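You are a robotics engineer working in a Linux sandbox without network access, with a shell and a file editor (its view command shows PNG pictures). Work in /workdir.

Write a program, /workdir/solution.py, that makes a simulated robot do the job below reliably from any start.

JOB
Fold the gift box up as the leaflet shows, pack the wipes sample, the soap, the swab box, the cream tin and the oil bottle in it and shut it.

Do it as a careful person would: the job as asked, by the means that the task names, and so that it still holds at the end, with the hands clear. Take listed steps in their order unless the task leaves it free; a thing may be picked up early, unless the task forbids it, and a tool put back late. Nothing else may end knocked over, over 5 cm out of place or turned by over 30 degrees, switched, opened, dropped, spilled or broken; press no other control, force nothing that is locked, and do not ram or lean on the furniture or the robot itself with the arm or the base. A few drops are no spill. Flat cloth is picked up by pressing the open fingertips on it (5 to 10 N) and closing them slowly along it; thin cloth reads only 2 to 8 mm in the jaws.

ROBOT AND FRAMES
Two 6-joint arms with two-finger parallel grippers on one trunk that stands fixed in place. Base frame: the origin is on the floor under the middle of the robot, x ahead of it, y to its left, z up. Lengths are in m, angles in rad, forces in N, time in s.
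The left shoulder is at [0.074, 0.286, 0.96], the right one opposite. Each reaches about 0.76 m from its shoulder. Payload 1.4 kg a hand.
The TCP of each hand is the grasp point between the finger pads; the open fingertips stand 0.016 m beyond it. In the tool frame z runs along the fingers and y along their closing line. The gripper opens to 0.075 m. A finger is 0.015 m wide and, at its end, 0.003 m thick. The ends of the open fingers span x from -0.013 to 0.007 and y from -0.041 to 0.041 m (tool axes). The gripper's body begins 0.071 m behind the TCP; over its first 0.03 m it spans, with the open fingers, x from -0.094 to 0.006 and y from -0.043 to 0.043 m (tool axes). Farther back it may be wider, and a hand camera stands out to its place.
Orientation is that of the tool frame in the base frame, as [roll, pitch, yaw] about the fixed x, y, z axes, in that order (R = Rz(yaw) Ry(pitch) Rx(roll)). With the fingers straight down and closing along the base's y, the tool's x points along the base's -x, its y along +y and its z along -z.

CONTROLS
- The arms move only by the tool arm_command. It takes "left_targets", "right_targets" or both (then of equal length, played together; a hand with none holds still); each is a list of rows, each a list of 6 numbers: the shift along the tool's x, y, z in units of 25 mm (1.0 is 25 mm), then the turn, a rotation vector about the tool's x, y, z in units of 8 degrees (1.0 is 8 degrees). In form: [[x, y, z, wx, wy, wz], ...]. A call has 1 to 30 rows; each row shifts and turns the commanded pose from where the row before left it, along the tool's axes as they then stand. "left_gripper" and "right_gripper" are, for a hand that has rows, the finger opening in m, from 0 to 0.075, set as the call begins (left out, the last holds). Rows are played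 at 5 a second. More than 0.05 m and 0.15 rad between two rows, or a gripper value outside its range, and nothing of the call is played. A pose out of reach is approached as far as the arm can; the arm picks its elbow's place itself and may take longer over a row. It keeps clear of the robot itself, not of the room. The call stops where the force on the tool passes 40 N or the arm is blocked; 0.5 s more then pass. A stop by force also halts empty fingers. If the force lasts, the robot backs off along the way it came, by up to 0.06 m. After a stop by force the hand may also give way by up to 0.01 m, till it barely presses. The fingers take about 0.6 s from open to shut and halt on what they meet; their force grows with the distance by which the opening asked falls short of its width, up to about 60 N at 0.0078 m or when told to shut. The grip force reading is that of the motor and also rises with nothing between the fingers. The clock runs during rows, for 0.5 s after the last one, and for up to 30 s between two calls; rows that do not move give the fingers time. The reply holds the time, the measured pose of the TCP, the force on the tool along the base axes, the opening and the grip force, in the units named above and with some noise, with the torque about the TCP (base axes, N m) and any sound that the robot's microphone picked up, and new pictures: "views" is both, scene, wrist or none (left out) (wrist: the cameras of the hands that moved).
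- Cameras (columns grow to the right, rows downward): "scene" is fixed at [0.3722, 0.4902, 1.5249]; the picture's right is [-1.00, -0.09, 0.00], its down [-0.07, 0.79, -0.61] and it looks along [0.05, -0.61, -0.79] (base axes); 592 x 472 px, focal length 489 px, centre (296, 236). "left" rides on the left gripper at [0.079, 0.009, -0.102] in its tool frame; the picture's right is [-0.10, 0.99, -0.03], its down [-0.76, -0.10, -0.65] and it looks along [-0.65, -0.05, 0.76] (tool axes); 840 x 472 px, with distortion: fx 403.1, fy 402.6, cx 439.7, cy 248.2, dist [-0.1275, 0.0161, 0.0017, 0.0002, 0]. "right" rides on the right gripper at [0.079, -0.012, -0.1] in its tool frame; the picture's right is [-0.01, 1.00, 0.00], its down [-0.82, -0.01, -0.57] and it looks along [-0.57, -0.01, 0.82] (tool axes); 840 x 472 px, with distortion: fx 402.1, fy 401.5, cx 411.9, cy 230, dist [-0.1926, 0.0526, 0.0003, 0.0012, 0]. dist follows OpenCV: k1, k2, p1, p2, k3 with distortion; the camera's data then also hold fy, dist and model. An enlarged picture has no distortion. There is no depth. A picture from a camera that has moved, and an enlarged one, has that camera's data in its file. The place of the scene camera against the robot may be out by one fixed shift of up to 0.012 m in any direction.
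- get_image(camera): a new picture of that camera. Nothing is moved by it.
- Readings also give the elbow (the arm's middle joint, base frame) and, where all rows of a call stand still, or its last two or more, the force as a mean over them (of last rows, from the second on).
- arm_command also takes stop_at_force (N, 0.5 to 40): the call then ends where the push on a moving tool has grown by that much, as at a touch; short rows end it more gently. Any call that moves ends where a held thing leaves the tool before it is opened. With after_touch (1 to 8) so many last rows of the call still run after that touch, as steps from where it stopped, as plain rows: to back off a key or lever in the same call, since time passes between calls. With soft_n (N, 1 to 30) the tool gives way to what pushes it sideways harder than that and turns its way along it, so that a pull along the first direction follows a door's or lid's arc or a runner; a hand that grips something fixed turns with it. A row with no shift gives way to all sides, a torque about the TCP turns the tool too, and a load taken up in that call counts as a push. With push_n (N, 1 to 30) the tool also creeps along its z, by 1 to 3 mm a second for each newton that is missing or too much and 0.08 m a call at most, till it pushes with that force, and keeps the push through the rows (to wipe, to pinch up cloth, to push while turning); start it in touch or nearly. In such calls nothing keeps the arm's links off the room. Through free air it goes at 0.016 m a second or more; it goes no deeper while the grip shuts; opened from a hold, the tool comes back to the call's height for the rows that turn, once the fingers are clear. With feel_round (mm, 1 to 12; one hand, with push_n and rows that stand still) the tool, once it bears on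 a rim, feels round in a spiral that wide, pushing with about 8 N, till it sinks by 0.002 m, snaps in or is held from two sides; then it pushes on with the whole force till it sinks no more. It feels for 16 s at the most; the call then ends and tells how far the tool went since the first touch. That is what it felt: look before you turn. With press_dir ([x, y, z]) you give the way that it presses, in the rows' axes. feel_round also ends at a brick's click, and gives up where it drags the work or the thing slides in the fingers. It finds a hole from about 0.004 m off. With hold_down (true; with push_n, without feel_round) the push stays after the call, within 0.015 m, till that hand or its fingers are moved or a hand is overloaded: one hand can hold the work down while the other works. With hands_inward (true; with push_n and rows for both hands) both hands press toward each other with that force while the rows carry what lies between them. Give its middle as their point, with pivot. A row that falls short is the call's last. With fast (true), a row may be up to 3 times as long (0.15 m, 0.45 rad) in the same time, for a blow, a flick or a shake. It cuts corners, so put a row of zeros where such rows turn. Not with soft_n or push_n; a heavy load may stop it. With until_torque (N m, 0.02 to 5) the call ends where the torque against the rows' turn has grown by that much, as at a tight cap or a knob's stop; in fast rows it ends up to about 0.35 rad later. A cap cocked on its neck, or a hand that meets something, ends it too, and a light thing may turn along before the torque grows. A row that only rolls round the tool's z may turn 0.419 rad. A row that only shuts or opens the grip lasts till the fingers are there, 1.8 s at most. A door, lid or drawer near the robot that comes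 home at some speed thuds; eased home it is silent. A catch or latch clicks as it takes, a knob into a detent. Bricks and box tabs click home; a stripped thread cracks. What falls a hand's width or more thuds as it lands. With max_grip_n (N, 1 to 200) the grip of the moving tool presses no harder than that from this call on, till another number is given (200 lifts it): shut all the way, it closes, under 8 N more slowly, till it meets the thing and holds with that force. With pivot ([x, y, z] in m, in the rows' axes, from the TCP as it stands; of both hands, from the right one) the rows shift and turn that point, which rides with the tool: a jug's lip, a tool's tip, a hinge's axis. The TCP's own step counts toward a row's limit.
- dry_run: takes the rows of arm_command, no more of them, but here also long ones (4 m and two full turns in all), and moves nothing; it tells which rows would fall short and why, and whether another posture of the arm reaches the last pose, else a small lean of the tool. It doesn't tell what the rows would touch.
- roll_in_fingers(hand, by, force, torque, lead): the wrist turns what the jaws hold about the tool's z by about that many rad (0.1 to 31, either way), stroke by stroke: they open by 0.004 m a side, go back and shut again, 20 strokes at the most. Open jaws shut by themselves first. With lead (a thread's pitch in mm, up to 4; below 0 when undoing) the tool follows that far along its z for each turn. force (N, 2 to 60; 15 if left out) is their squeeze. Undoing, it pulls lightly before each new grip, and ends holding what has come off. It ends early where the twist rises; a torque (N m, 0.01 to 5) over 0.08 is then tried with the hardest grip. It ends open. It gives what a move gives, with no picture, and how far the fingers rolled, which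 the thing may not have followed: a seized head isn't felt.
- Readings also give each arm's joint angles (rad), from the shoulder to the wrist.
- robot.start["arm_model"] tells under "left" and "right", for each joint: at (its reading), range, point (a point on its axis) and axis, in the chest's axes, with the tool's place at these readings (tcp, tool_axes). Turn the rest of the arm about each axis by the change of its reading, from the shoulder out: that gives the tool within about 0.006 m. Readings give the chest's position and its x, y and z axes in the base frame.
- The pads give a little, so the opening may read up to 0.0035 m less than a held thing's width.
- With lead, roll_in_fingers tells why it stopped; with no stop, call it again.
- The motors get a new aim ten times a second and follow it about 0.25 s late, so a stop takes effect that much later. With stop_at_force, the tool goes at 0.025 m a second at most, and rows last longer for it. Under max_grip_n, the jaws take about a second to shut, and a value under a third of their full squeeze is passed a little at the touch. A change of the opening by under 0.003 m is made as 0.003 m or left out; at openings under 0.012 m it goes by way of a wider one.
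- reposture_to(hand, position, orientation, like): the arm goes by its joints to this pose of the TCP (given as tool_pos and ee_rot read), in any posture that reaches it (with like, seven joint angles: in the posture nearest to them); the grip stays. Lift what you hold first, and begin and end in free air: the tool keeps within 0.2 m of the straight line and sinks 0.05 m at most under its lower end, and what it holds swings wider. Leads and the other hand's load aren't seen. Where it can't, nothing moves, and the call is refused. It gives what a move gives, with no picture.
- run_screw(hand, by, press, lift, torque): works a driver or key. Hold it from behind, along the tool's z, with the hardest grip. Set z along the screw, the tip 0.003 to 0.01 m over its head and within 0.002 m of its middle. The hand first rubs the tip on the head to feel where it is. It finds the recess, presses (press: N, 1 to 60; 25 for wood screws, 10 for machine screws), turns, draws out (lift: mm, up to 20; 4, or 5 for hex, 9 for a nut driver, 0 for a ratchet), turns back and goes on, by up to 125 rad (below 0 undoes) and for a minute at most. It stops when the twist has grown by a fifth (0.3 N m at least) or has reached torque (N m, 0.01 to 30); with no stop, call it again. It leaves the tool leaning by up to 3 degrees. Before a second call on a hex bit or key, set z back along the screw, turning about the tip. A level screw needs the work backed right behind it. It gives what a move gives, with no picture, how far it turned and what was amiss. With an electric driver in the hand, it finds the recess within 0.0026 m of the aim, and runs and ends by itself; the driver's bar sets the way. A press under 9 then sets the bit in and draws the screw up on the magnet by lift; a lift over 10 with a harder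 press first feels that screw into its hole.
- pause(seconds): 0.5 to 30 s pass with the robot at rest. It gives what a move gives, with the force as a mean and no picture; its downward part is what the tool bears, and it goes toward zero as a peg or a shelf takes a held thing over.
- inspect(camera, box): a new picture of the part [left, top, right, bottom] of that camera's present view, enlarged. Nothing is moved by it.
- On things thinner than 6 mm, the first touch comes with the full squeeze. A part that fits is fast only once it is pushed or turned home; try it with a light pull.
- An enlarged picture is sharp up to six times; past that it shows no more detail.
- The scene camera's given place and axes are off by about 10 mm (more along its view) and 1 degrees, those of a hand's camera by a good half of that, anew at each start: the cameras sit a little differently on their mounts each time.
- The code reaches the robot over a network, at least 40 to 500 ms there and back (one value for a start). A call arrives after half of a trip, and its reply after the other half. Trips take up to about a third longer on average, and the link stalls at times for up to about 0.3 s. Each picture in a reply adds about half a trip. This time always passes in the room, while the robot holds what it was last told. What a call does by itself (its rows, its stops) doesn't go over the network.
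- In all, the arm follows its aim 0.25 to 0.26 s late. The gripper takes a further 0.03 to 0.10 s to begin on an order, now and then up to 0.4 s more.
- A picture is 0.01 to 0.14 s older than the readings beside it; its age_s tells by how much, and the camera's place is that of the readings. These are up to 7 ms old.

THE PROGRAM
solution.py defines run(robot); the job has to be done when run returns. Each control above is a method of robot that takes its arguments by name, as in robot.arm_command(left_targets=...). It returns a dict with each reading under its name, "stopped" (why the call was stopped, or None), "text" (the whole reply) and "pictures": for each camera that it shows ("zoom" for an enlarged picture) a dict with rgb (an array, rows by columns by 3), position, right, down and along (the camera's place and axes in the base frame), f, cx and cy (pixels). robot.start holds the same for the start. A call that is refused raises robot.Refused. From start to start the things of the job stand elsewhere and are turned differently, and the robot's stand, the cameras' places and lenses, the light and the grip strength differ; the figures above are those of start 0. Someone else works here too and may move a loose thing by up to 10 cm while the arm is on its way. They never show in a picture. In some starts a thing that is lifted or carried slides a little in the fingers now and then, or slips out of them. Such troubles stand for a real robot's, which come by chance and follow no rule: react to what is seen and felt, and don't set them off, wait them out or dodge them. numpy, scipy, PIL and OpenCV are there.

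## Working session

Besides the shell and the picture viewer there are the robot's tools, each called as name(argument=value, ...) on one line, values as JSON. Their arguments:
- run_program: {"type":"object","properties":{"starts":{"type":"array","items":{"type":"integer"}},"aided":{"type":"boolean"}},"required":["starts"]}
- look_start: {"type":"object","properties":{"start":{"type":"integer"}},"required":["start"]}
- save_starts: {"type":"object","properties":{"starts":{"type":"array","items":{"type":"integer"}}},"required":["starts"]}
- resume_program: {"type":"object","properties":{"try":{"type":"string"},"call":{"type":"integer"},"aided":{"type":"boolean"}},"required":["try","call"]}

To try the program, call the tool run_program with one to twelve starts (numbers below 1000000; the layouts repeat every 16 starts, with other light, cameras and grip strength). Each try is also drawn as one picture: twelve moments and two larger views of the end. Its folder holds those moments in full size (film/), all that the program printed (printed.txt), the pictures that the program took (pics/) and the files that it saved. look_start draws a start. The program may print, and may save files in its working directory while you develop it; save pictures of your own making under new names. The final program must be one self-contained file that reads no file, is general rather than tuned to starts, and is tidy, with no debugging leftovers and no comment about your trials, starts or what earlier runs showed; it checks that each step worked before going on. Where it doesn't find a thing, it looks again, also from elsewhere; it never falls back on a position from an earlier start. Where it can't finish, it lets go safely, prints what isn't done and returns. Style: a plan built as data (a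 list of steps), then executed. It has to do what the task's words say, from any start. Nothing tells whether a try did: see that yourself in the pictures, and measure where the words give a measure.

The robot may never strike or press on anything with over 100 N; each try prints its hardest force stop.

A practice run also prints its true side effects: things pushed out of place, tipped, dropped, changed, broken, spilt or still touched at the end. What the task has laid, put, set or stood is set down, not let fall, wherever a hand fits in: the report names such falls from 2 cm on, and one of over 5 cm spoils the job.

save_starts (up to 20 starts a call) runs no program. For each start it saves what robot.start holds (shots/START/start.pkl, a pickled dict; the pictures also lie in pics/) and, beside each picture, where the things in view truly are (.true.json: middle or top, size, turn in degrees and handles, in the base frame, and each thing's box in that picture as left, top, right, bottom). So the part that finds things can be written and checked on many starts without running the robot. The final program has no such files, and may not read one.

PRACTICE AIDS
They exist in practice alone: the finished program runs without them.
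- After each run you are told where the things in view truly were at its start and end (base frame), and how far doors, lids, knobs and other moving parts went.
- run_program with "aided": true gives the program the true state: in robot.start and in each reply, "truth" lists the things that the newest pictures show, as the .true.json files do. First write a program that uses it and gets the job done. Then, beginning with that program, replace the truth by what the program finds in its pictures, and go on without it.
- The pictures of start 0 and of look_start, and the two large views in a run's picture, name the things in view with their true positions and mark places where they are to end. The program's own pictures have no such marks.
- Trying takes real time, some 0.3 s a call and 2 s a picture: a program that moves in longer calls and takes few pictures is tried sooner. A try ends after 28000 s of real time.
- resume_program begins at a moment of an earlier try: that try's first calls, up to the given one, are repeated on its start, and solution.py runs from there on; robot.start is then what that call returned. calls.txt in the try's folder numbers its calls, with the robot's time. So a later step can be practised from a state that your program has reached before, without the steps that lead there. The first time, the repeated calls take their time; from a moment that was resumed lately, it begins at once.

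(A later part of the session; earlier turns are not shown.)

```bash
cd /workdir && cat src/i_steps.py src/h_plan.py
```

```text
# ---------------------------------------------------------------- the plan

@dataclass
class Fold:
    """A step that folds. It has worked once the panels have the angles it `needs` and `check` is met.

    It `leaves` them at about these angles, unless they `spring` back to those.
    """
    part: str
    what: str
    ways: callable
    leaves: dict
    needs: dict
    check: callable = None
    spring: dict = ()

    def done(self, job):
        folded = all(max(map(job.angles.get, np.atleast_1d(names))) >= angle for names, angle in self.needs.items())
        return folded and (not self.check or self.check(job))

    def do(self, job):
        job.work_on_box(job.prepare(self.ways), self.leaves, self.spring)


@dataclass
class Pack:
    part: str
    what: str

    def done(self, job):
        return job.packed(self.part)

    def do(self, job):
        job.pack(self.part)


TILTS, WIDE_TILTS, VEERS = (0, -15, 15), (0, -15, 15, -30, 30), (0, -30, 30)


def ways(knack, *choices, **terms):
    """Gives, for the panels' angles, the ways to do a knack with each mix of the choices."""
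    return lambda angles: Ways(variants(partial(knack, angles), *choices), **terms)


def floor_holds(y, heading, lean):
    stances = variants(leaning, (heading - 40, heading, heading + 40), [lean], ALL_SPINS)
    return variants(hold_down, HANDS, [(0, y, 2 * HALF_BOARD)], stances)


def side_steps(side):
    wall, ears = side + ' side', (side + ' front ear', side + ' back ear')

    def levers(angles):
        return ways(lever_side, [max(ears, key=angles.get)], HANDS, SPINS, (0, -12, 12, -24, 24), moved=wall)(angles)

    return [
        Fold(wall, 'bend an ear up', ways(nip_ear, ears, HANDS, SPINS, moved=wall, rests=ears), dict.fromkeys(ears, 10), {ears: 11}),
        Fold(wall, 'lever it up by that ear', levers, {wall: 33}, {wall: 18}),
        Fold(wall, 'stand it up', ways(partial(clamp_over, goal=112, moment=220, press=3, wait=8),
                                       [wall], HANDS, SPINS, (24, 15, 35), WIDE_TILTS, moved=wall), {wall: 62}, {wall: 52})]


def crease_step(wall):
    return Fold(wall + "'s crease", 'press it home', ways(partial(clamp_over, goal=133, moment=220, press=3, wait=22),
                                                          [wall], HANDS, SPINS, (0, 15, 35), WIDE_TILTS, moved=wall), {wall: 80}, {wall: 73})


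def ear_step(ear):
    return Fold(ear, 'turn it in', ways(twist_ear, [ear], HANDS, SPINS, moved=ear), {ear: 93}, {ear: 82})


def front_steps():
    wall, top, inner, ears = 'front wall', 'wall top', 'inner wall', ('left front ear', 'right front ear')
    holds = floor_holds(24, 90, 38)
    locked = dict.fromkeys((wall, top, inner, 'left side', 'right side', *ears), 89)
    return [
        Fold(wall, 'start its fold', ways(tip_box, ears, HANDS, SPINS, [48], rests=(wall, top, inner), lifts='floor'), {wall: 24}, {wall: 14}),
        Fold(wall, 'push it up', ways(partial(push_up, goal=91, reach=78, moment=250, wait=20),
                                      [wall], HANDS, ALL_SPINS, VEERS, holds=holds, moved=wall, lifts=wall), {wall: 50}, {wall: 38}),
        Fold(wall, 'bend its top over', ways(partial(clamp_over, goal=136, moment=370, press=14, wait=16, depth=2, squeeze=36, exactly=True),
                                             [top], HANDS, SPINS, [38], TILTS, moved=wall, lifts=wall), {wall: 44, top: 53}, {top: 41}),
        Fold(wall, 'tuck the inner wall in', ways(tuck_front, HANDS, SPINS, (90, 270), TILTS, holds=holds, moved=wall, lifts=wall),
             locked, {wall: 80, top: 50, inner: 50}, latched)]


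def lid_step(part):
    return Fold(part, 'start the fold of the back wall, which lifts the lid off the table',
                ways(tip_box, ('left back ear', 'right back ear'), HANDS, SPINS, [45], rests=('lid',), lifts='floor'),
                {'back wall': 18}, {'back wall': 10})


def wing_steps(wing):
    return [
        lid_step(wing),
        Fold(wing, 'start its fold', ways(partial(clamp_over, goal=108, moment=220, press=1, wait=3, depth=5, exactly=True),
                                          [wing], HANDS, SPINS, [40], WIDE_TILTS, moved='back wall'), {wing: 58}, {wing: 40}),
        Fold(wing, 'crease it', ways(partial(sweep_over, goal=165, wait=18),
                                     [wing], HANDS, SPINS, TILTS, moved='back wall', rests=('lid',), lifts='floor'), {wing: 98}, {wing: 88})]


def closings(angles):
    holds = variants(partial(tuck_flap, angles), HANDS, WIDE_TILTS)
    return ways(shut_lid, HANDS, SPINS, TILTS, holds=holds, moved='back wall', lifts='floor', turns='whhwhhbbb')(angles)


def lid_level(job):
    return job.angles['back wall'] + job.angles['lid'] > 173


def order_of_sides(job):
    """The handier side comes first, unless the other one points away from the robot: a flat blank cannot be turned."""
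    left, right = (job.drag_needed(side_steps(side)[0].ways(FLAT)) for side in HANDS)
    return HANDS if left + 700 * cos(job.place[2]) ** 3 < right else HANDS[::-1]


def make_plan(far, near):
    """The steps in the leaflet's order. Those for one part follow each other, and each makes the earlier ones needless."""
    back = 'back wall'
    return [
        *side_steps(far), *side_steps(near),
        *(crease_step(side + ' side') for side in (near, far)),
        *(ear_step(f'{side} {end} ear') for side in (far, near) for end in ('back', 'front')),
        *front_steps(),
        lid_step('flap'),
        Fold('flap', 'fold it in', ways(partial(clamp_over, goal=128, moment=340, press=3.5, wait=5),
                                        ['flap'], HANDS, SPINS, [35], TILTS, moved=back), {'flap': 63}, {'flap': 52}),
        *wing_steps(near + ' wing'), *wing_steps(far + ' wing'),
        Fold(back, 'push it up', ways(partial(push_up, goal=98, reach=135, moment=330, wait=15),
                                      [back], HANDS, ALL_SPINS, VEERS, holds=floor_holds(-10, -90, 30), moved=back, lifts=back), {back: 47}, {back: 36}),
        *(Pack(name, what) for what in ('pack it', 'put it back in its slot') for name in GIFTS),
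        Fold('lid', 'shut it with the wings and the flap inside', closings, {back: 88, 'lid': 95, 'flap': 86},
             {back: 82, 'lid': 80, 'flap': 30, 'left wing': 65, 'right wing': 65}, lid_level, {back: 52, 'lid': 52, 'flap': 55})]


def pending(job, steps):
    """The step of one part that is next, or None once the last has worked."""
    return next(iter(steps[max((i + 1 for i, step in enumerate(steps) if step.done(job)), default=0):]), None)


def execute(job, plan):
    """Works through the plan, looking after each step whether it has worked, and strikes out the parts that are done."""
    while plan:
        steps = list(takewhile(lambda step: step.part == plan[0].part, plan))
        for _ in range(8 + 3 * len(steps)):
            step = pending(job, steps)
            if step:
                print(f'{step.part}: {step.what}')
                job.attempt(step)
        if pending(job, steps):
            raise Lost('the step does not work')
        del plan[:len(steps)]


def run(robot):
    job, plan = Planner(robot), make_plan(*HANDS)
    try:
        job.persist(job.survey)
        plan = make_plan(*order_of_sides(job))
        execute(job, plan)
        print('The box is folded, packed and shut.')
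    except Exception as reason:
        job.let_go()
        print(f'Giving up: {reason}. Not done: {", ".join(dict.fromkeys(step.part for step in plan))}.')
    with suppress(Lost):
        job.persist(job.park)
# ---------------------------------------------------------------- finding a way

@dataclass
class Ways:
    """The ways to do a knack: moves from `work` and, if there are any, one of the `holds` by the other hand.

    The knack moves the panel `moved` with all that hangs on it. The panels in `rests` need the table under them;
    the others that hang on `lifts` need room above.
    """
    work: list
    holds: list = ()
    moved: str = None
    rests: tuple = ()
    lifts: str = None
    turns: str = 'whh'

    def woven(self, work, hold):
        """The moves of both hands in one list; the first `turns` go to the work, the hold or both."""
        work, hold = iter(work), iter(hold)
        first = [replace(next(work), together=next(hold)) if who == 'b' else next(work if who == 'w' else hold) for who in self.turns]
        return [*first, *work, *hold]


def variants(knack, *choices):
    """The knack with each mix of the choices; the last choice changes most slowly."""
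    return [knack(*choice[::-1]) for choice in product(*choices[::-1])]


def sampled(moves):
    """Keys that stand for the moves, and the hand's hull at each."""
    keys, hulls, opening = [], [], 75
    for move in filter(lambda move: not move.unless, moves):
        opening = np.mean(move.holds) if move.holds else opening if move.opening is None else move.opening
        for key in move.keys:
            hull = carry(key.pose, hand_points(opening))
            if not keys or key is move.keys[-1] and np.any(key.force) or norm(hull - hulls[-1]).max() > (
                    12 if key is move.keys[-1] else 50):
                keys.append(key)
                hulls.append(hull)
    return keys, np.array(hulls)


def hull_of(moves):
    return sampled(moves)[1].reshape(-1, 3)


HAND_BLOCKS = np.array([[[0, -44, 150], [43, 50, 63]], [[0, 55, 124], [18, 46, 17]], [[0, -32, 74], [30, 38, 13]]])


def clears_box(moves, points):
    """Whether the body of the hand stays off the table and off these points of the box."""
    keys, hulls = sampled(moves)
    local = carry(inv(np.array([key.pose for key in keys])), points)
    touched = (np.abs(local[:, :, None] - HAND_BLOCKS[:, 0]) < HAND_BLOCKS[:, 1] + 5).all(-1).any()
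    return not touched and hulls[:, hand_points(0)[:, 2] > 60, 2].min() > 8


def clears_walls(moves):
    """Whether the fingers stay within the walls of the box."""
    points = hull_of(moves)
    return (np.abs(points[points[:, 2] < 54, :2] - [0, 3]) < [116, 61]).all()


def cheapest_ways(usable, turning, toll):
    """Costs of sliding the box from the first place of a grid to each, and the node before each on the way.

    `usable` tells for each grip at which places it works, and `turning` whether it can turn the box;
    the nodes of an added last layer are the box let go.
    """
    nodes = np.arange(usable.size + toll.size).reshape(-1, *toll.shape)
    gripped, free = nodes[:-1][usable], np.broadcast_to(nodes[-1], usable.shape)[usable]
    links = [(free, gripped, np.where(turning, 300., 500.)[gripped // toll.size]), (gripped, free, np.ones(len(free)))]
    for step in product((-1, 0, 1), repeat=3):
        both = usable & np.roll(usable, step, (1, 2, 3)) & (turning | (step[2] == 0))[:, None, None, None]
        links.append((np.roll(nodes[:-1], step, (1, 2, 3))[both], nodes[:-1][both],
                      np.broadcast_to(toll, both.shape)[both] + 20 * norm(step)))
    starts, ends, costs = (np.concatenate(column) for column in zip(*links))
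    graph = csr_matrix((costs, (starts, ends)), (nodes.size, nodes.size))
    totals, before = dijkstra(graph, indices=usable.size, return_predecessors=True)
    return totals[usable.size:], before


class Planner(Watcher):
    """Picks the way to do a knack, and first shifts the box or the gifts where there is no room for any."""

    def __init__(self, robot):
        super().__init__(robot)
        self.pinned, self.least_leeway, self.cramped = set(), 0, False

    def fixed_relief(self):
        return Relief(self.table, np.maximum(self.fixed, self.gift_heights(self.pinned & self.gifts.keys())))

    def margins(self, moves, frames, relief):
        """For the moves made in each of the frames: the leeway, roughly in degrees, and the arm's balls."""
        hand, (keys, hulls) = moves[0].hand, sampled(moves)
        joints = self.arms[hand].joints(frames[:, None] @ np.array([key.pose for key in keys]))
        pressed = np.reshape([key.pose[:3, 3] for key in keys if key.force[2] < -5], (-1, 3))
        footing = self.support[cells_of(carry(frames, pressed))].min(1, initial=999)
        margin = np.minimum(joint_room(joints).min(1) + 3 * self.cramped, footing / 3) - 3
        balls = np.zeros(joints.shape[:2] + (len(BALL_RADII), 3))
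        live = margin > 0
        if live.any():
            turns = np.swapaxes(frames[live, :3, :3], 1, 2)
            aims = strained(hand, joints[live], [key.force for key in keys] @ turns, [key.moment for key in keys] @ turns)
            balls[live] = arm_balls(hand, joints[live])
            margin[live] = np.min([
                margin[live], joint_room(aims).min(1), trunk_room(balls[live]).min(1) / 2 - 5,
                trunk_room(arm_balls(hand, aims)).min(1) / 2 - 5,
                relief.gap(carry(frames[live], hulls.reshape(-1, 3))).min(1) / 2 - 2,
                relief.gap(balls[live][:, :, OF_FOREARM]).min((1, 2)) / 2 - 25], 0)
        return margin, balls

    def berth(self, frames, points):
        """How far the points, in each of the frames, stay from the small things that are no part of the job."""
        return distance_to((self.fixed > 0) & (distance_to(self.fixed > 160) > 70))[cells_of(carry(frames, points))].min(1)

    def best_ways(self, ways, frames, relief):
        """For each frame, the greatest leeway, and the first moves that have it or have enough."""
        still = box_points(self.angles, [name for name in PANELS if not hangs_on(name, ways.moved)])
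        holds = [(hold, *self.margins(hold, frames, relief)) for hold in ways.holds if clears_box(hold, still)]
        found = [(np.full(len(frames), -1.), None)]
        for moves in filter(lambda moves: clears_box(moves, still), ways.work):
            margin, balls = self.margins(moves, frames, relief)
            if not ways.holds:
                found.append((margin, moves))
            for hold, its_margin, its_balls in holds:
                both = np.minimum(margin, its_margin)
                live = both > 0
                if hold[0].hand != moves[0].hand and live.any():
                    for key in range(its_balls.shape[1]):
                        both[live] = np.minimum(both[live], arms_apart(balls[live], its_balls[live, key:key + 1]).min(1))
                        live = both > 0
                    found.append((both, ways.woven(moves, hold)))
        margins = np.array([margin for margin, _ in found])
        feet = [(0, 0), PANELS[ways.moved or 'floor'].hinge, *(corner * .7 for name in ways.rests for corner in PANELS[name].outline)]
        footing = self.support[cells_of(carry(frames, np.pad(feet, ((0, 0), (0, 1)))))].min(1)
        lifted = [name for name in PANELS if hangs_on(name, ways.lifts) and not any(hangs_on(name, rest) for rest in ways.rests)]
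        headroom = carry(frames, box_points(self.angles, lifted))[..., 0].min(1) - 190 if lifted else footing
        berth = self.berth(frames, box_points(self.angles)[::2]) + (15 if self.cramped else -36)
        leeway = np.min([margins.max(0), footing / 2, headroom / 2, berth / 3], 0)
        return leeway, [found[i][1] for i in np.minimum(margins, 7).argmax(0)]

    def drag_needed(self, ways):
        """How far the flat blank would have to be dragged for one of the ways."""
        spots = grid_round(self.place, 240, 30).reshape(-1, 2)
        leeway, _ = self.best_ways(ways, self.on_table(np.c_[spots, np.full(len(spots), self.place[2])]), self.fixed_relief())
        return norm(spots - self.place[:2])[leeway > 2].min(initial=600)

    def grips(self):
        """Knacks that take hold of the box and slide it along a way. From a half-shut lid the hand leans away."""
        walls = [name for name in ('left side', 'right side') if self.angles[name] > 52]
        stances = ((0, 0), (0, -20), (0, 20)) if self.angles['lid'] < 20 else ((-34, 10), (-30, 16), (-20, 22), (-20, 33), (-20, 42))
        grips = [partial(slide_box, self.angles, *choice, *stance) for *choice, stance in product(walls, HANDS, SPINS, stances)]
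        spots = () if self.angles['front wall'] > 80 else (-30, 50, 150) if self.angles['front wall'] < 10 else (50, 150)
        return grips + [partial(drag_blank, *choice) for choice in product(HANDS, spots, ALL_SPINS)]

    def slide_for(self, leeway, relief):
        """Moves that slide the box to or toward a place where there is leeway, and its poses on the way."""
        steps = [np.fft.fftfreq(count, 1 / count) * step for count, step in ((27, 20), (41, 20), (36, 10))]
        places = self.place + np.stack(np.meshgrid(*steps, indexing='ij'), -1)
        free = (np.abs(places[..., :2] - [370, 140]) < [170, 310]).all(-1) | (norm(places - self.place) < 30)
        frames, points = self.on_table(places), box_points(self.angles)
        few, to_gifts = points[::4], distance_to(self.gift_heights(self.loose_gifts()) > 0)

        def room_at(some):
            placed, footing = carry(some, few), self.support[cells_of(carry(some, [points.mean(0), [0, 0, 0]]))]
            to_robot = np.where(placed[..., 2] > 792, placed[..., 0] - TRUNK[0] - 39, norm(placed[..., :2]) - COLUMN_RADIUS - 25)
            return np.min([relief.gap(placed).min(1) - 15, to_robot.min(1), footing.min(1) - 50], 0)

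        room, toll = in_batches(room_at, frames[free]), np.zeros(free.shape)
        toll[free] = 120 * in_batches(lambda some: to_gifts[cells_of(carry(some, few))].min(1) < 15, frames[free]) - 5 * np.minimum(room, 0)
        free[free] = room >= min(0, room[0] - 3)
        grips = [grip for grip in self.grips() if clears_box(grip([at()]), points)]
        usable = np.zeros((len(grips), *free.shape), bool)
        for i, grip in enumerate(grips):
            usable[i][free] = in_batches(lambda some: self.margins(grip([at()]), some, relief)[0], frames[free]) > 2
        costs, before = cheapest_ways(usable, np.array([grip.func is slide_box for grip in grips], bool), toll)
        frames, order = frames.reshape(-1, 4, 4), np.argsort(costs)[1:np.isfinite(costs).sum()]
        node, best = None, np.inf
        for first in range(0, len(order), 250):
            some = order[first:first + 250]
            if costs[some[0]] > best:
                break
            margin = leeway(frames[some])
            rating = np.where(margin > 1.5, costs[some] + 50 * np.maximum(7 - margin, 0), np.inf)
            if rating.min() < best:
                node, best = usable.size + some[rating.argmin()], rating.min()
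        if node is None:
            raise NoRoom('there is no room for it')
        path = [node]
        while before[path[0]] != usable.size:
            path.insert(0, before[path[0]])
        leg = np.array(path[:np.argmax(np.array(path) >= usable.size)])
        way = frames[leg % free.size]
        return grips[leg[0] // free.size](list(inv(self.box) @ way)), way

    def grasps(self, name, relief=None):
        """The hand, spin, tilt and step of each way to take a gift, the best first."""
        gift, relief, frame = GIFTS[name], relief or self.relief(but=[name]), self.on_table(self.gifts[name])
        grasps = product(HANDS, range(0, 360, 30 if gift.round else 180), range(-44, 45, 11), [0] if gift.round else (0, -15, 15))
        rated = [(self.margins(take(gift, *grasp), frame[None], relief)[0][0], grasp) for grasp in grasps]
        return [grasp for margin, grasp in sorted(rated, key=lambda way: np.abs(way[1][2:]).sum() / 4 - min(way[0], 8)) if margin > 0]

    def gifts_near(self, points):
        return [name for name in self.loose_gifts()
                if name not in self.pinned and GIFTS[name].gap(carry(inv(self.on_table(self.gifts[name])), points)).min() < 9]

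    def carry_gift(self, name, grasp, moves, frame, place):
        """Takes a gift after a last look at it, sets it down by these moves and sees that it lies at its new place."""
        gift, hand = GIFTS[name], grasp[0]
        self.perform(take(gift, *grasp)[:1], self.on_table(self.gifts[name]))
        self.confirm(name, hand)
        source = self.gifts[name]
        try:
            self.perform(take(gift, *grasp)[1:], self.on_table(source))
            self.perform(moves, frame)
        except Mishap:
            if gift.held[0] < self.driver.opening(hand) < gift.held[1]:
                self.perform(put(gift, *grasp), self.on_table(source))
            raise
        self.gifts[name] = place
        self.confirm(name, hand)

    def put_aside(self, name, keep_off, outward=1):
        """Moves a gift away from these points; one that cannot be moved counts as fixed for the rest of the step."""
        gift, relief = GIFTS[name], self.relief(but=[name])
        places = self.chance.uniform([200, -600, -180], [620, 780, 180], (16000, 3))
        places = places[((self.support > 45) & (distance_to(marked(keep_off)) > 60) & (distance_to(self.fixed > 0) > 50))[cells_of(places)]]
        frames = self.on_table(places)
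        clear = relief.gap(carry(frames, np.r_[along_edges(gift.outline, 20, 1)[0], [[0, 0, 0]]])).min(1)
        merit = (outward * np.minimum(norm(places[:, :2] - [370, 120]), 500) - .5 * norm(places[:, :2] - self.gifts[name][:2])
                 + 4 * np.minimum(clear, 30) + 3 * np.minimum(self.berth(frames, gift.points), 80)
                 - 3 * np.maximum(norm(np.abs(places[:, :2]) - SHOULDER['left'][:2, 3]), 460))
        for grasp in self.grasps(name):
            good = (self.margins(put(gift, *grasp[:3]), frames, relief)[0] > 5) & (clear > 12)
            if good.any():
                place = places[good][merit[good].argmax()]
                return self.carry_gift(name, grasp, put(gift, *grasp[:3]), self.on_table(place), place)
        self.pinned.add(name)

    def make_room(self, moves, way):
        """Puts aside the gifts that these moves or the box on its way would meet, and tells whether there were any."""
        swept = np.r_[carry(self.box, hull_of(moves)), carry(way, box_points(self.angles)).reshape(-1, 3)]
        near = self.gifts_near(swept)
        for name in sorted(near, key=lambda name: -len(self.grasps(name))):
            self.put_aside(name, swept[swept[:, 2] < self.table + 60])
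        return bool(near)

    def shift_box(self, leeway, relief):
        moves, way = self.slide_for(leeway, relief)
        pinned = len(self.pinned)
        self.make_room(moves, way)
        if len(self.pinned) == pinned:
            self.work_on_box(moves)
            self.move_box(place_of(way[-1]))

    def prepare(self, make_ways):
        """The moves of a way that works, once all has been shifted for it."""
        for _ in range(15):
            ways, relief = make_ways(self.angles), self.fixed_relief()
            (margin,), (moves,) = self.best_ways(ways, self.box[None], relief)
            if margin <= self.least_leeway:
                self.shift_box(lambda frames: self.best_ways(ways, frames, relief)[0] - self.least_leeway, relief)
            elif not self.make_room(moves, self.box):
                return moves
            self.look()
        raise Mishap('the box does not come to a good place')

    def draw_near(self, name):
        """Drags a gift toward the strip where the hands reach best."""
        x, y, _ = self.gifts[name]
        shift, frame, relief = np.array([370 - x, 250 * np.sign(y) - y]), at(x, y, self.table), self.relief(but=GIFTS)
        shift *= min(1, 110 / norm(shift))
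        drags = variants(partial(drag_gift, GIFTS[name], shift), HANDS, variants(leaning, range(0, 360, 20), (15, 40, 52, 60), SPINS))
        leeway = np.array([self.margins(moves, frame[None], relief)[0][0] for moves in drags])
        if leeway.max() > 0:
            self.perform(drags[leeway.argmax()], frame)
            self.search(name, self.gifts.pop(name)[:2] + shift)

    def uncover(self, name):
        """The ways to take a gift, once neither its place nor the box nor the other gifts keep the hands from it."""
        for _ in range(4):
            grasps, relief = self.grasps(name), self.fixed_relief()
            if grasps:
                return grasps
            grasps = self.grasps(name, relief)
            if not grasps:
                self.draw_near(name)
            for grasp in grasps[:1]:
                hull = carry(self.on_table(self.gifts[name]), hull_of(take(GIFTS[name], *grasp)))
                near = set(self.gifts_near(hull)) - {name}
                for other in near:
                    self.put_aside(other, hull)
                if not near:
                    gaps = distance_to(marked(hull))
                    self.shift_box(lambda frames: gaps[cells_of(carry(frames, box_points(self.angles)))].min(1) / 2 - 12, relief)
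                    self.look()
        raise Mishap(f'the {name} cannot be got at')

    def work_on_box(self, moves, leaves=(), spring=()):
        """Makes the moves, unless a look on arrival shows that the box has been moved."""
        self.make_way(moves, self.box)
        self.do(moves[0], self.box)
        self.confirm_box(moves[0].hand)
        try:
            for move in moves[1:]:
                self.do(move, self.box)
        finally:
            self.expected, self.feared = dict(leaves), dict(spring)

    def packed(self, name):
        """Whether a gift lies in the box: in its slot, or else where no hand can take it."""
        if not self.in_box(name):
            return False
        off = GIFTS[name].shift(GIFTS[name].slot, place_of(inv(self.box) @ self.on_table(self.gifts[name])))
        return norm(off) < 25 or not self.grasps(name)

    def pack(self, name):
        x, y, yaw = GIFTS[name].slot
        slot = at(x, y, 2 * HALF_BOARD) @ rz(yaw)
        pairs = []

        def ways(_):
            firsts = {(grasp[0], grasp[2]): grasp for grasp in reversed(self.uncover(name))}
            pairs[:] = [(grasp, put(GIFTS[name], hand, spin, tilt, frame=slot)) for (hand, tilt), grasp in firsts.items() for spin in SPINS]
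            return Ways([moves for _, moves in pairs if clears_walls(moves)])

        if name not in self.gifts:
            self.search(name, self.place)
        if self.packed(name):
            return
        try:
            moves = self.prepare(ways)
        except NoRoom:
            self.put_aside(name, carry(self.box, box_points(self.angles)), outward=-1)
            moves = self.prepare(ways)
        self.carry_gift(name, next(grasp for grasp, its in pairs if its is moves), moves, self.box, place_of(self.box @ slot))

    def attempt(self, step):
        self.pinned = set()
        if self.angles['front wall'] < 70:
            self.driver.clicks = 0
        try:
            step.do(self)
            self.least_leeway, self.cramped, self.missed = 0, False, {}
        except TROUBLES as mishap:
            print(f'  trouble: {mishap}')
            self.least_leeway = 4 * isinstance(mishap, OutOfReach)
            self.cramped |= isinstance(mishap, NoRoom)
            self.let_go()
        self.persist(self.look)
```

```bash
cd /workdir && cat src/g_job.py src/c_box.py
```

```text
# ---------------------------------------------------------------- the worker

PARKED = {'left': np.array([60., 5, 5, 80, 0, 0]), 'right': np.array([-60., 5, 5, 80, 0, 0])}
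LADEN_HAND = np.r_[hand_points(75), [[0, -38, 0], [0, 0, 0], [0, 38, 0]]]


class Worker:
    """Knows where things are, and moves the arms among them."""

    def __init__(self, robot):
        self.driver = Driver(robot)
        self.arms = {hand: Arm(hand) for hand in HANDS}
        self.trims = {hand: np.zeros(3) for hand in HANDS}
        self.sunk = 0
        self.chance = np.random.default_rng(0)
        self.table = 740.
        self.place = None
        self.angles = dict(FLAT)
        self.expected, self.feared = {}, {}
        self.gifts = {}
        self.fixed = empty_map()
        self.support = empty_map()

    @property
    def box(self):
        return self.on_table(self.place)

    def on_table(self, places):
        return at(places[..., 0], places[..., 1], self.table) @ rz(places[..., 2])

    def gift_points(self, name):
        return carry(self.on_table(self.gifts[name]), GIFTS[name].points)

    def in_box(self, name):
        return name in self.gifts and (np.abs(carry(inv(self.box), self.gift_points(name))[:, :2]) < [128, 72]).all()

    def loose_gifts(self):
        return [name for name in self.gifts if not self.in_box(name)]

    def move_box(self, place):
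        """Notes a new place for the box and what is in it."""
        for name in list(filter(self.in_box, self.gifts)):
            self.gifts[name] = place_of(self.on_table(place) @ inv(self.box) @ self.on_table(self.gifts[name]))
        self.place = place

    def gift_heights(self, names):
        heights = empty_map()
        for name in names:
            stamp(heights, self.gift_points(name)[:len(GIFTS[name].outline)], GIFTS[name].size[2])
        return heights

    def relief(self, but=()):
        heights = np.maximum(self.fixed, self.gift_heights(self.gifts.keys() - but))
        if self.place is not None:
            points = carry(self.box, np.r_[box_points(self.angles), box_points({**self.angles, **self.expected})])
            raised = empty_map()
            np.maximum.at(raised, cells_of(points), points[:, 2] - self.table - 2 * HALF_BOARD)
            heights = np.maximum(heights, cv2.morphologyEx(raised, cv2.MORPH_CLOSE, np.ones((5, 5))))
        return Relief(self.table, heights)

    def room_for(self, hand, joints, other_joints, relief):
        """The least gap between the arm and the room, the trunk or the other arm."""
        arm, balls = self.arms[hand], arm_balls(hand, joints)
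        hull = carry(arm.mount() @ hand_pose(hand, joints + arm.errors[:6]), LADEN_HAND)
        return np.min([relief.gap(hull).min(-1) - 8, hull[..., 2].min(-1) - self.table,
                       relief.gap(balls[..., OF_FOREARM, :]).min(-1) - 45, trunk_room(balls) - 5,
                       arms_apart(balls, arm_balls(OTHER[hand], other_joints)) - 15], 0)

    def route(self, hand, goal):
        """Joint angles along a free way to the goal."""
        start, other, relief = self.driver.joints(hand), self.driver.joints(OTHER[hand]), self.relief()
        ends, shares = np.array([start, goal]), np.linspace(0, 1, 13)[1:, None]
        end_room, end_tips = self.room_for(hand, ends, other, relief), hand_pose(hand, ends)[:, :3, 3]
        via, found = ends.mean(0), []
        for count, spread in ((1, 0), (60, 12), (200, 30), (100, 8)):
            vias = via + self.chance.normal(0, spread, (count, 1, 6))
            vias = vias[(joint_room(vias[:, 0]) > 2) | (count == 1)]
            ways = np.concatenate([start + (vias - start) * shares, vias + (goal - vias) * shares], 1)
            from_ends = norm(hand_pose(hand, ways)[..., None, :3, 3] - end_tips)
            wanted = np.minimum((end_room - 3 + from_ends / 4).min(-1), 30)
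            lack = np.maximum(wanted - self.room_for(hand, ways, other, relief), 0).sum(1)
            found += zip(20 * lack + norm(np.diff(ways, axis=1)).sum(1), lack, vias[:, 0], ways)
            _, least, via, way = min(found, key=lambda entry: entry[0])
            if least == 0:
                break
        return way

    def rows_along(self, hand, way):
        """Rows that follow the joint angles in strides as long as allowed."""
        way = np.r_[[self.driver.joints(hand)], way]
        fine = np.array([np.interp(np.linspace(0, 1, 241), np.linspace(0, 1, len(way)), joint) for joint in way.T]).T
        poses = hand_pose(hand, fine)
        steps = to_vector(inv(poses[:-1]) @ poses[1:])
        effort = np.r_[0, np.maximum(norm(steps[:, :3]) / 36, norm(steps[:, 3:]) / 7).cumsum()]
        marks = np.linspace(0, effort[-1], int(effort[-1]) + 2)[1:-1]
        return self.driver.rows_through(hand, [*poses[np.searchsorted(effort, marks)], poses[-1]], 46, 8.5)

    def travel(self, hand, goal, opening=75):
        self.driver.play({hand: self.rows_along(hand, self.route(hand, goal))}, **grip_of(hand, opening))
        self.driver.anchor(hand)
        self.trims[hand] = np.zeros(3)

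    def park(self, *hands):
        for hand in hands or HANDS:
            if np.abs(self.driver.joints(hand) - PARKED[hand]).max() > 1:
                self.travel(hand, PARKED[hand])

    def rows_of(self, move, frame):
        keys = [key.placed(at(*self.trims[move.hand]) @ frame) for key in move.keys]
        poses = [self.arms[move.hand].command(key.pose, key.force, key.moment) for key in keys]
        return self.driver.rows_through(move.hand, poses, move.stride, move.swing)

    def tips(self, hand):
        return self.arms[hand].true_pose(self.driver.read(hand))[:3, 3]

    def miss(self, move, frame):
        return (frame @ move.keys[-1].pose)[:3, 3] - self.tips(move.hand)

    def close_in(self, moves, frame):
        """Trims the commands till each hand truly stands at the last key of its move."""
        for _ in range(4):
            amiss = [move for move in moves if norm(self.miss(move, frame)) > 1.5]
            for move in amiss:
                self.trims[move.hand] = np.clip(self.trims[move.hand] + .8 * self.miss(move, frame), -12, 12)
            if amiss:
                self.driver.play({move.hand: self.rows_of(replace(move, keys=move.keys[-1:] * 3), frame) for move in amiss})

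    def await_hold(self, hand, least, most):
        """Gives the fingers time for as long as they still close, and checks their opening."""
        former = np.inf
        while most < self.driver.opening(hand) < former - .3:
            former = self.driver.opening(hand)
            self.driver.play({hand: [self.driver.commanded[hand]]}, 1)
        if not least < self.driver.opening(hand) <= most:
            raise Mishap('the fingers do not hold what they should')

    def do(self, move, frame):
        if move.unless and move.unless(self):
            return
        height, parts = self.tips(move.hand)[2], [part for part in (move, move.together) if part]
        if move.arrive:
            self.travel(move.hand, self.arms[move.hand].joints(frame @ move.keys[0].pose), move.opening)
        else:
            paths = {part.hand: self.rows_of(part, frame) for part in parts}
            self.driver.play(paths, move.wait, move.loosely, move.snaps, **grip_of(move.hand, move.opening, move.squeeze))
        self.sunk = height - self.tips(move.hand)[2]
        if move.holds:
            self.await_hold(move.hand, *move.holds)
        if move.check and not move.check(self):
            raise Mishap('the card does not give way')
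        self.close_in([part for part in parts if part.exactly], frame)
        if move.locates:
            across = (frame @ move.keys[-1].pose)[:3, 0] * [1, 1, 0]
            self.move_box(self.place - across * (self.miss(move, frame) @ across))

    def make_way(self, moves, frame):
        """Takes the other arm out of the way of the hand that moves first."""
        hand = moves[0].hand
        poses = frame @ np.array([key.pose for move in moves if move.hand == hand for key in move.keys])
        other = arm_balls(OTHER[hand], self.driver.joints(OTHER[hand]))
        if arms_apart(arm_balls(hand, self.arms[hand].joints(poses)), other).min() < 60 or (
                other[0, 2] < self.table + 190 and all(move.hand == hand for move in moves)):
            self.park(OTHER[hand])

    def perform(self, moves, frame):
        self.make_way(moves, frame)
        for move in moves:
            self.do(move, frame)

    def persist(self, deed):
        """Tries a few times what the job cannot go on without."""
        for _ in range(3):
            try:
                return deed()
            except TROUBLES as mishap:
                print(f'  trouble: {mishap}')
                self.let_go()
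        raise Lost('the trouble does not go away')

    def let_go(self):
        """Takes the load off each hand that is low, opens it a little and draws it out along its fingers."""
        for hand in HANDS:
            pose = self.driver.read(hand)
            if pose[2, 3] < self.table + 120:
                pose = at(z=14 * (self.driver.opening(hand) < .8)) @ pose
                with suppress(Mishap):
                    self.driver.play({hand: self.driver.rows_through(hand, [pose], 10)})
                joints = np.clip(joints_for(hand, at(z=[0, 0, 10, 30]) @ pose @ at(z=[0, 0, 35, 60])), *(JOINT_RANGE * .99))
                with suppress(Mishap):
                    self.driver.play({hand: self.driver.rows_through(hand, hand_pose(hand, joints), 15)},
                                     **grip_of(hand, self.driver.opening(hand) + 16))
# ---------------------------------------------------------------- the box
# The box's frame lies on the table under the middle of its floor, with x to the box's right and y
# toward the lid. A panel's outline is given as it lies in the flat blank.

HALF_BOARD = 1.5


@dataclass
class Panel:
    parent: str
    hinge: tuple
    heading: float
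    outline: np.ndarray


def mirrored(half):
    return np.array(half + [(-x, y) for x, y in reversed(half)], float)


def make_panels():
    panels = {
        'floor': Panel(None, (0, 0), 0, mirrored([(121.5, -64), (121.5, 64)])),
        'front wall': Panel('floor', (0, -64), -90, mirrored([(123, -109.1), (123, -64)])),
        'wall top': Panel('front wall', (0, -109.1), -90, mirrored([(118.5, -115.9), (118.8, -109.1)])),
        'inner wall': Panel('wall top', (0, -115.9), -90, mirrored([(115.9, -157.6), (118.5, -115.9)])),
        'back wall': Panel('floor', (0, 64), 90, mirrored([(121.6, 64), (121.6, 109.2)])),
        'lid': Panel('back wall', (0, 109.2), 90, mirrored([(117.8, 109.2), (117.8, 227.2)])),
        'flap': Panel('lid', (0, 227.2), 90, mirrored([(112.4, 227.2), (100.7, 263.2)])),
    }
    for side, sign in (('left', -1), ('right', 1)):
        for name, parent, (x, y), heading, outline in (
                ('side', 'floor', (121.5, 0), 90 - 90 * sign,
                 [(121.5, -60.7), (166.6, -60.7), (166.6, 60.7), (121.5, 60.7)]),
                ('front ear', side + ' side', (144.8, -60.7), -90,
                 [(124.9, -60.7), (124.9, -118.3), (154.7, -118.3), (164.7, -98.3), (164.7, -60.7)]),
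                ('back ear', side + ' side', (144.8, 60.7), 90,
                 [(124.9, 60.7), (164.8, 60.7), (164.8, 92.4), (155.2, 112.3), (124.9, 112.3)]),
                ('wing', 'lid', (117, 181), 90 - 90 * sign,
                 [(117.8, 114.9), (124.9, 116.5), (132.1, 121.4), (142.7, 133.7), (154.1, 156), (154.1, 205.8),
                  (117.8, 220.2)])):
            panels[f'{side} {name}'] = Panel(parent, (sign * x, y), heading, (np.array(outline) * [sign, 1])[::sign])
    return panels


PANELS = make_panels()
FLAT = {name: 0. for name in PANELS if name != 'floor'}
BLANK = mirrored([
    (49.5, -157.6), (51.4, -160.4), (82.8, -160.4), (84.4, -157.6), (115.9, -157.6), (118.5, -118.3), (154.7, -118.3),
    (164.7, -98.3), (164.7, -60.7), (166.6, -60.7), (166.6, 60.7), (164.8, 60.7), (164.8, 92.4), (155.2, 112.3),
    (118, 112.3), (117.8, 114.9), (124.9, 116.5), (132.1, 121.4), (142.7, 133.7), (154.1, 156), (154.1, 205.8),
    (117.8, 220.2), (117.8, 227.2), (112.4, 227.2), (100.7, 263.2)])
FLAT_CREASE = {name: at(*panel.hinge) @ rz(panel.heading) for name, panel in PANELS.items()}
FROM_CREASE = {name: inv(pose) for name, pose in FLAT_CREASE.items()}


def panel_frames(angles):
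    """For each panel, the pose that takes its flat outline to the middle of the folded board."""
    frames = {'floor': at(z=HALF_BOARD)}
    for name in FLAT:
        frames[name] = frames[PANELS[name].parent] @ FLAT_CREASE[name] @ ry(-angles[name]) @ FROM_CREASE[name]
    return frames


def crease(name, angles=FLAT):
    """The frame on the middle of a panel's crease: x out along its parent, z to the inside.

    The panel folds by ry(-angle), and a hand leans outward by ry(lean).
    """
    return panel_frames(angles)[PANELS[name].parent] @ FLAT_CREASE[name]


def along_edges(outline, spacing, margin):
    """Points on an outline, and its outward normals there."""
    points, normals = [], []
    for start, end in zip(outline, np.roll(outline, -1, 0)):
        length = norm(end - start)
        if length > 2.5 * margin:
            dx, dy = (end - start) / length
            for run in np.linspace(margin, length - margin, int(length / spacing) + 2):
                points.append([start[0] + dx * run, start[1] + dy * run, 0])
                normals.append([dy, -dx, 0])
    return np.array(points), np.array(normals)


def bounds(outline):
    """For each edge of a convex outline, the row that gives with (x, y, 1) how far a point lies outside it."""
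    edges = np.roll(outline, -1, 0) - outline
    normals = np.c_[edges[:, 1], -edges[:, 0]] / norm(edges)[:, None]
    return np.c_[normals, -(outline * normals).sum(1)]


def spread_over(outline, spacing):
    grid = np.array(list(product(range(-170, 170, spacing), range(-160, 270, spacing), [0])))
    return np.r_[along_edges(outline, spacing, .1)[0], grid[((grid + [0, 0, 1]) @ bounds(outline).T < -4).all(1)]]


PANEL_CORNERS = np.array([[(*panel.outline[min(i, len(panel.outline) - 1)], 0) for i in range(7)] for panel in PANELS.values()])
PANEL_POINTS = {name: spread_over(panel.outline, 14) for name, panel in PANELS.items()}


def box_points(angles, names=PANELS):
    frames = panel_frames(angles)
    return np.concatenate([carry(frames[name], PANEL_POINTS[name]) for name in names])


def placed_panels(box, angles):
    """The frames of all panels, stacked along the third last axis."""
    return np.stack([box @ frame for frame in panel_frames(angles).values()], -3)


def behind_panels(eye, points, frames):
    """Which of the points the panels, placed by their frames, hide from the eye."""
    corners, normals = carry(frames, PANEL_CORNERS) - eye, frames[:, None, :3, 2]
    heights = (normals * corners[:, :1]).sum(-1, keepdims=True)
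    sides = np.cross(np.roll(corners, -1, 1), corners)
    planes = np.float32(np.concatenate([sides, -normals], 1) * np.sign(heights))
    outside = (planes.reshape(-1, 3) @ np.float32(points - eye).T).reshape(*planes.shape[:2], len(points))
    outside[:, -1] += np.abs(heights[:, 0]) + .2
    return outside.max(1).min(0) <= 0


def hangs_on(name, root):
    return name is not None and (name == root or hangs_on(PANELS[name].parent, root))
```

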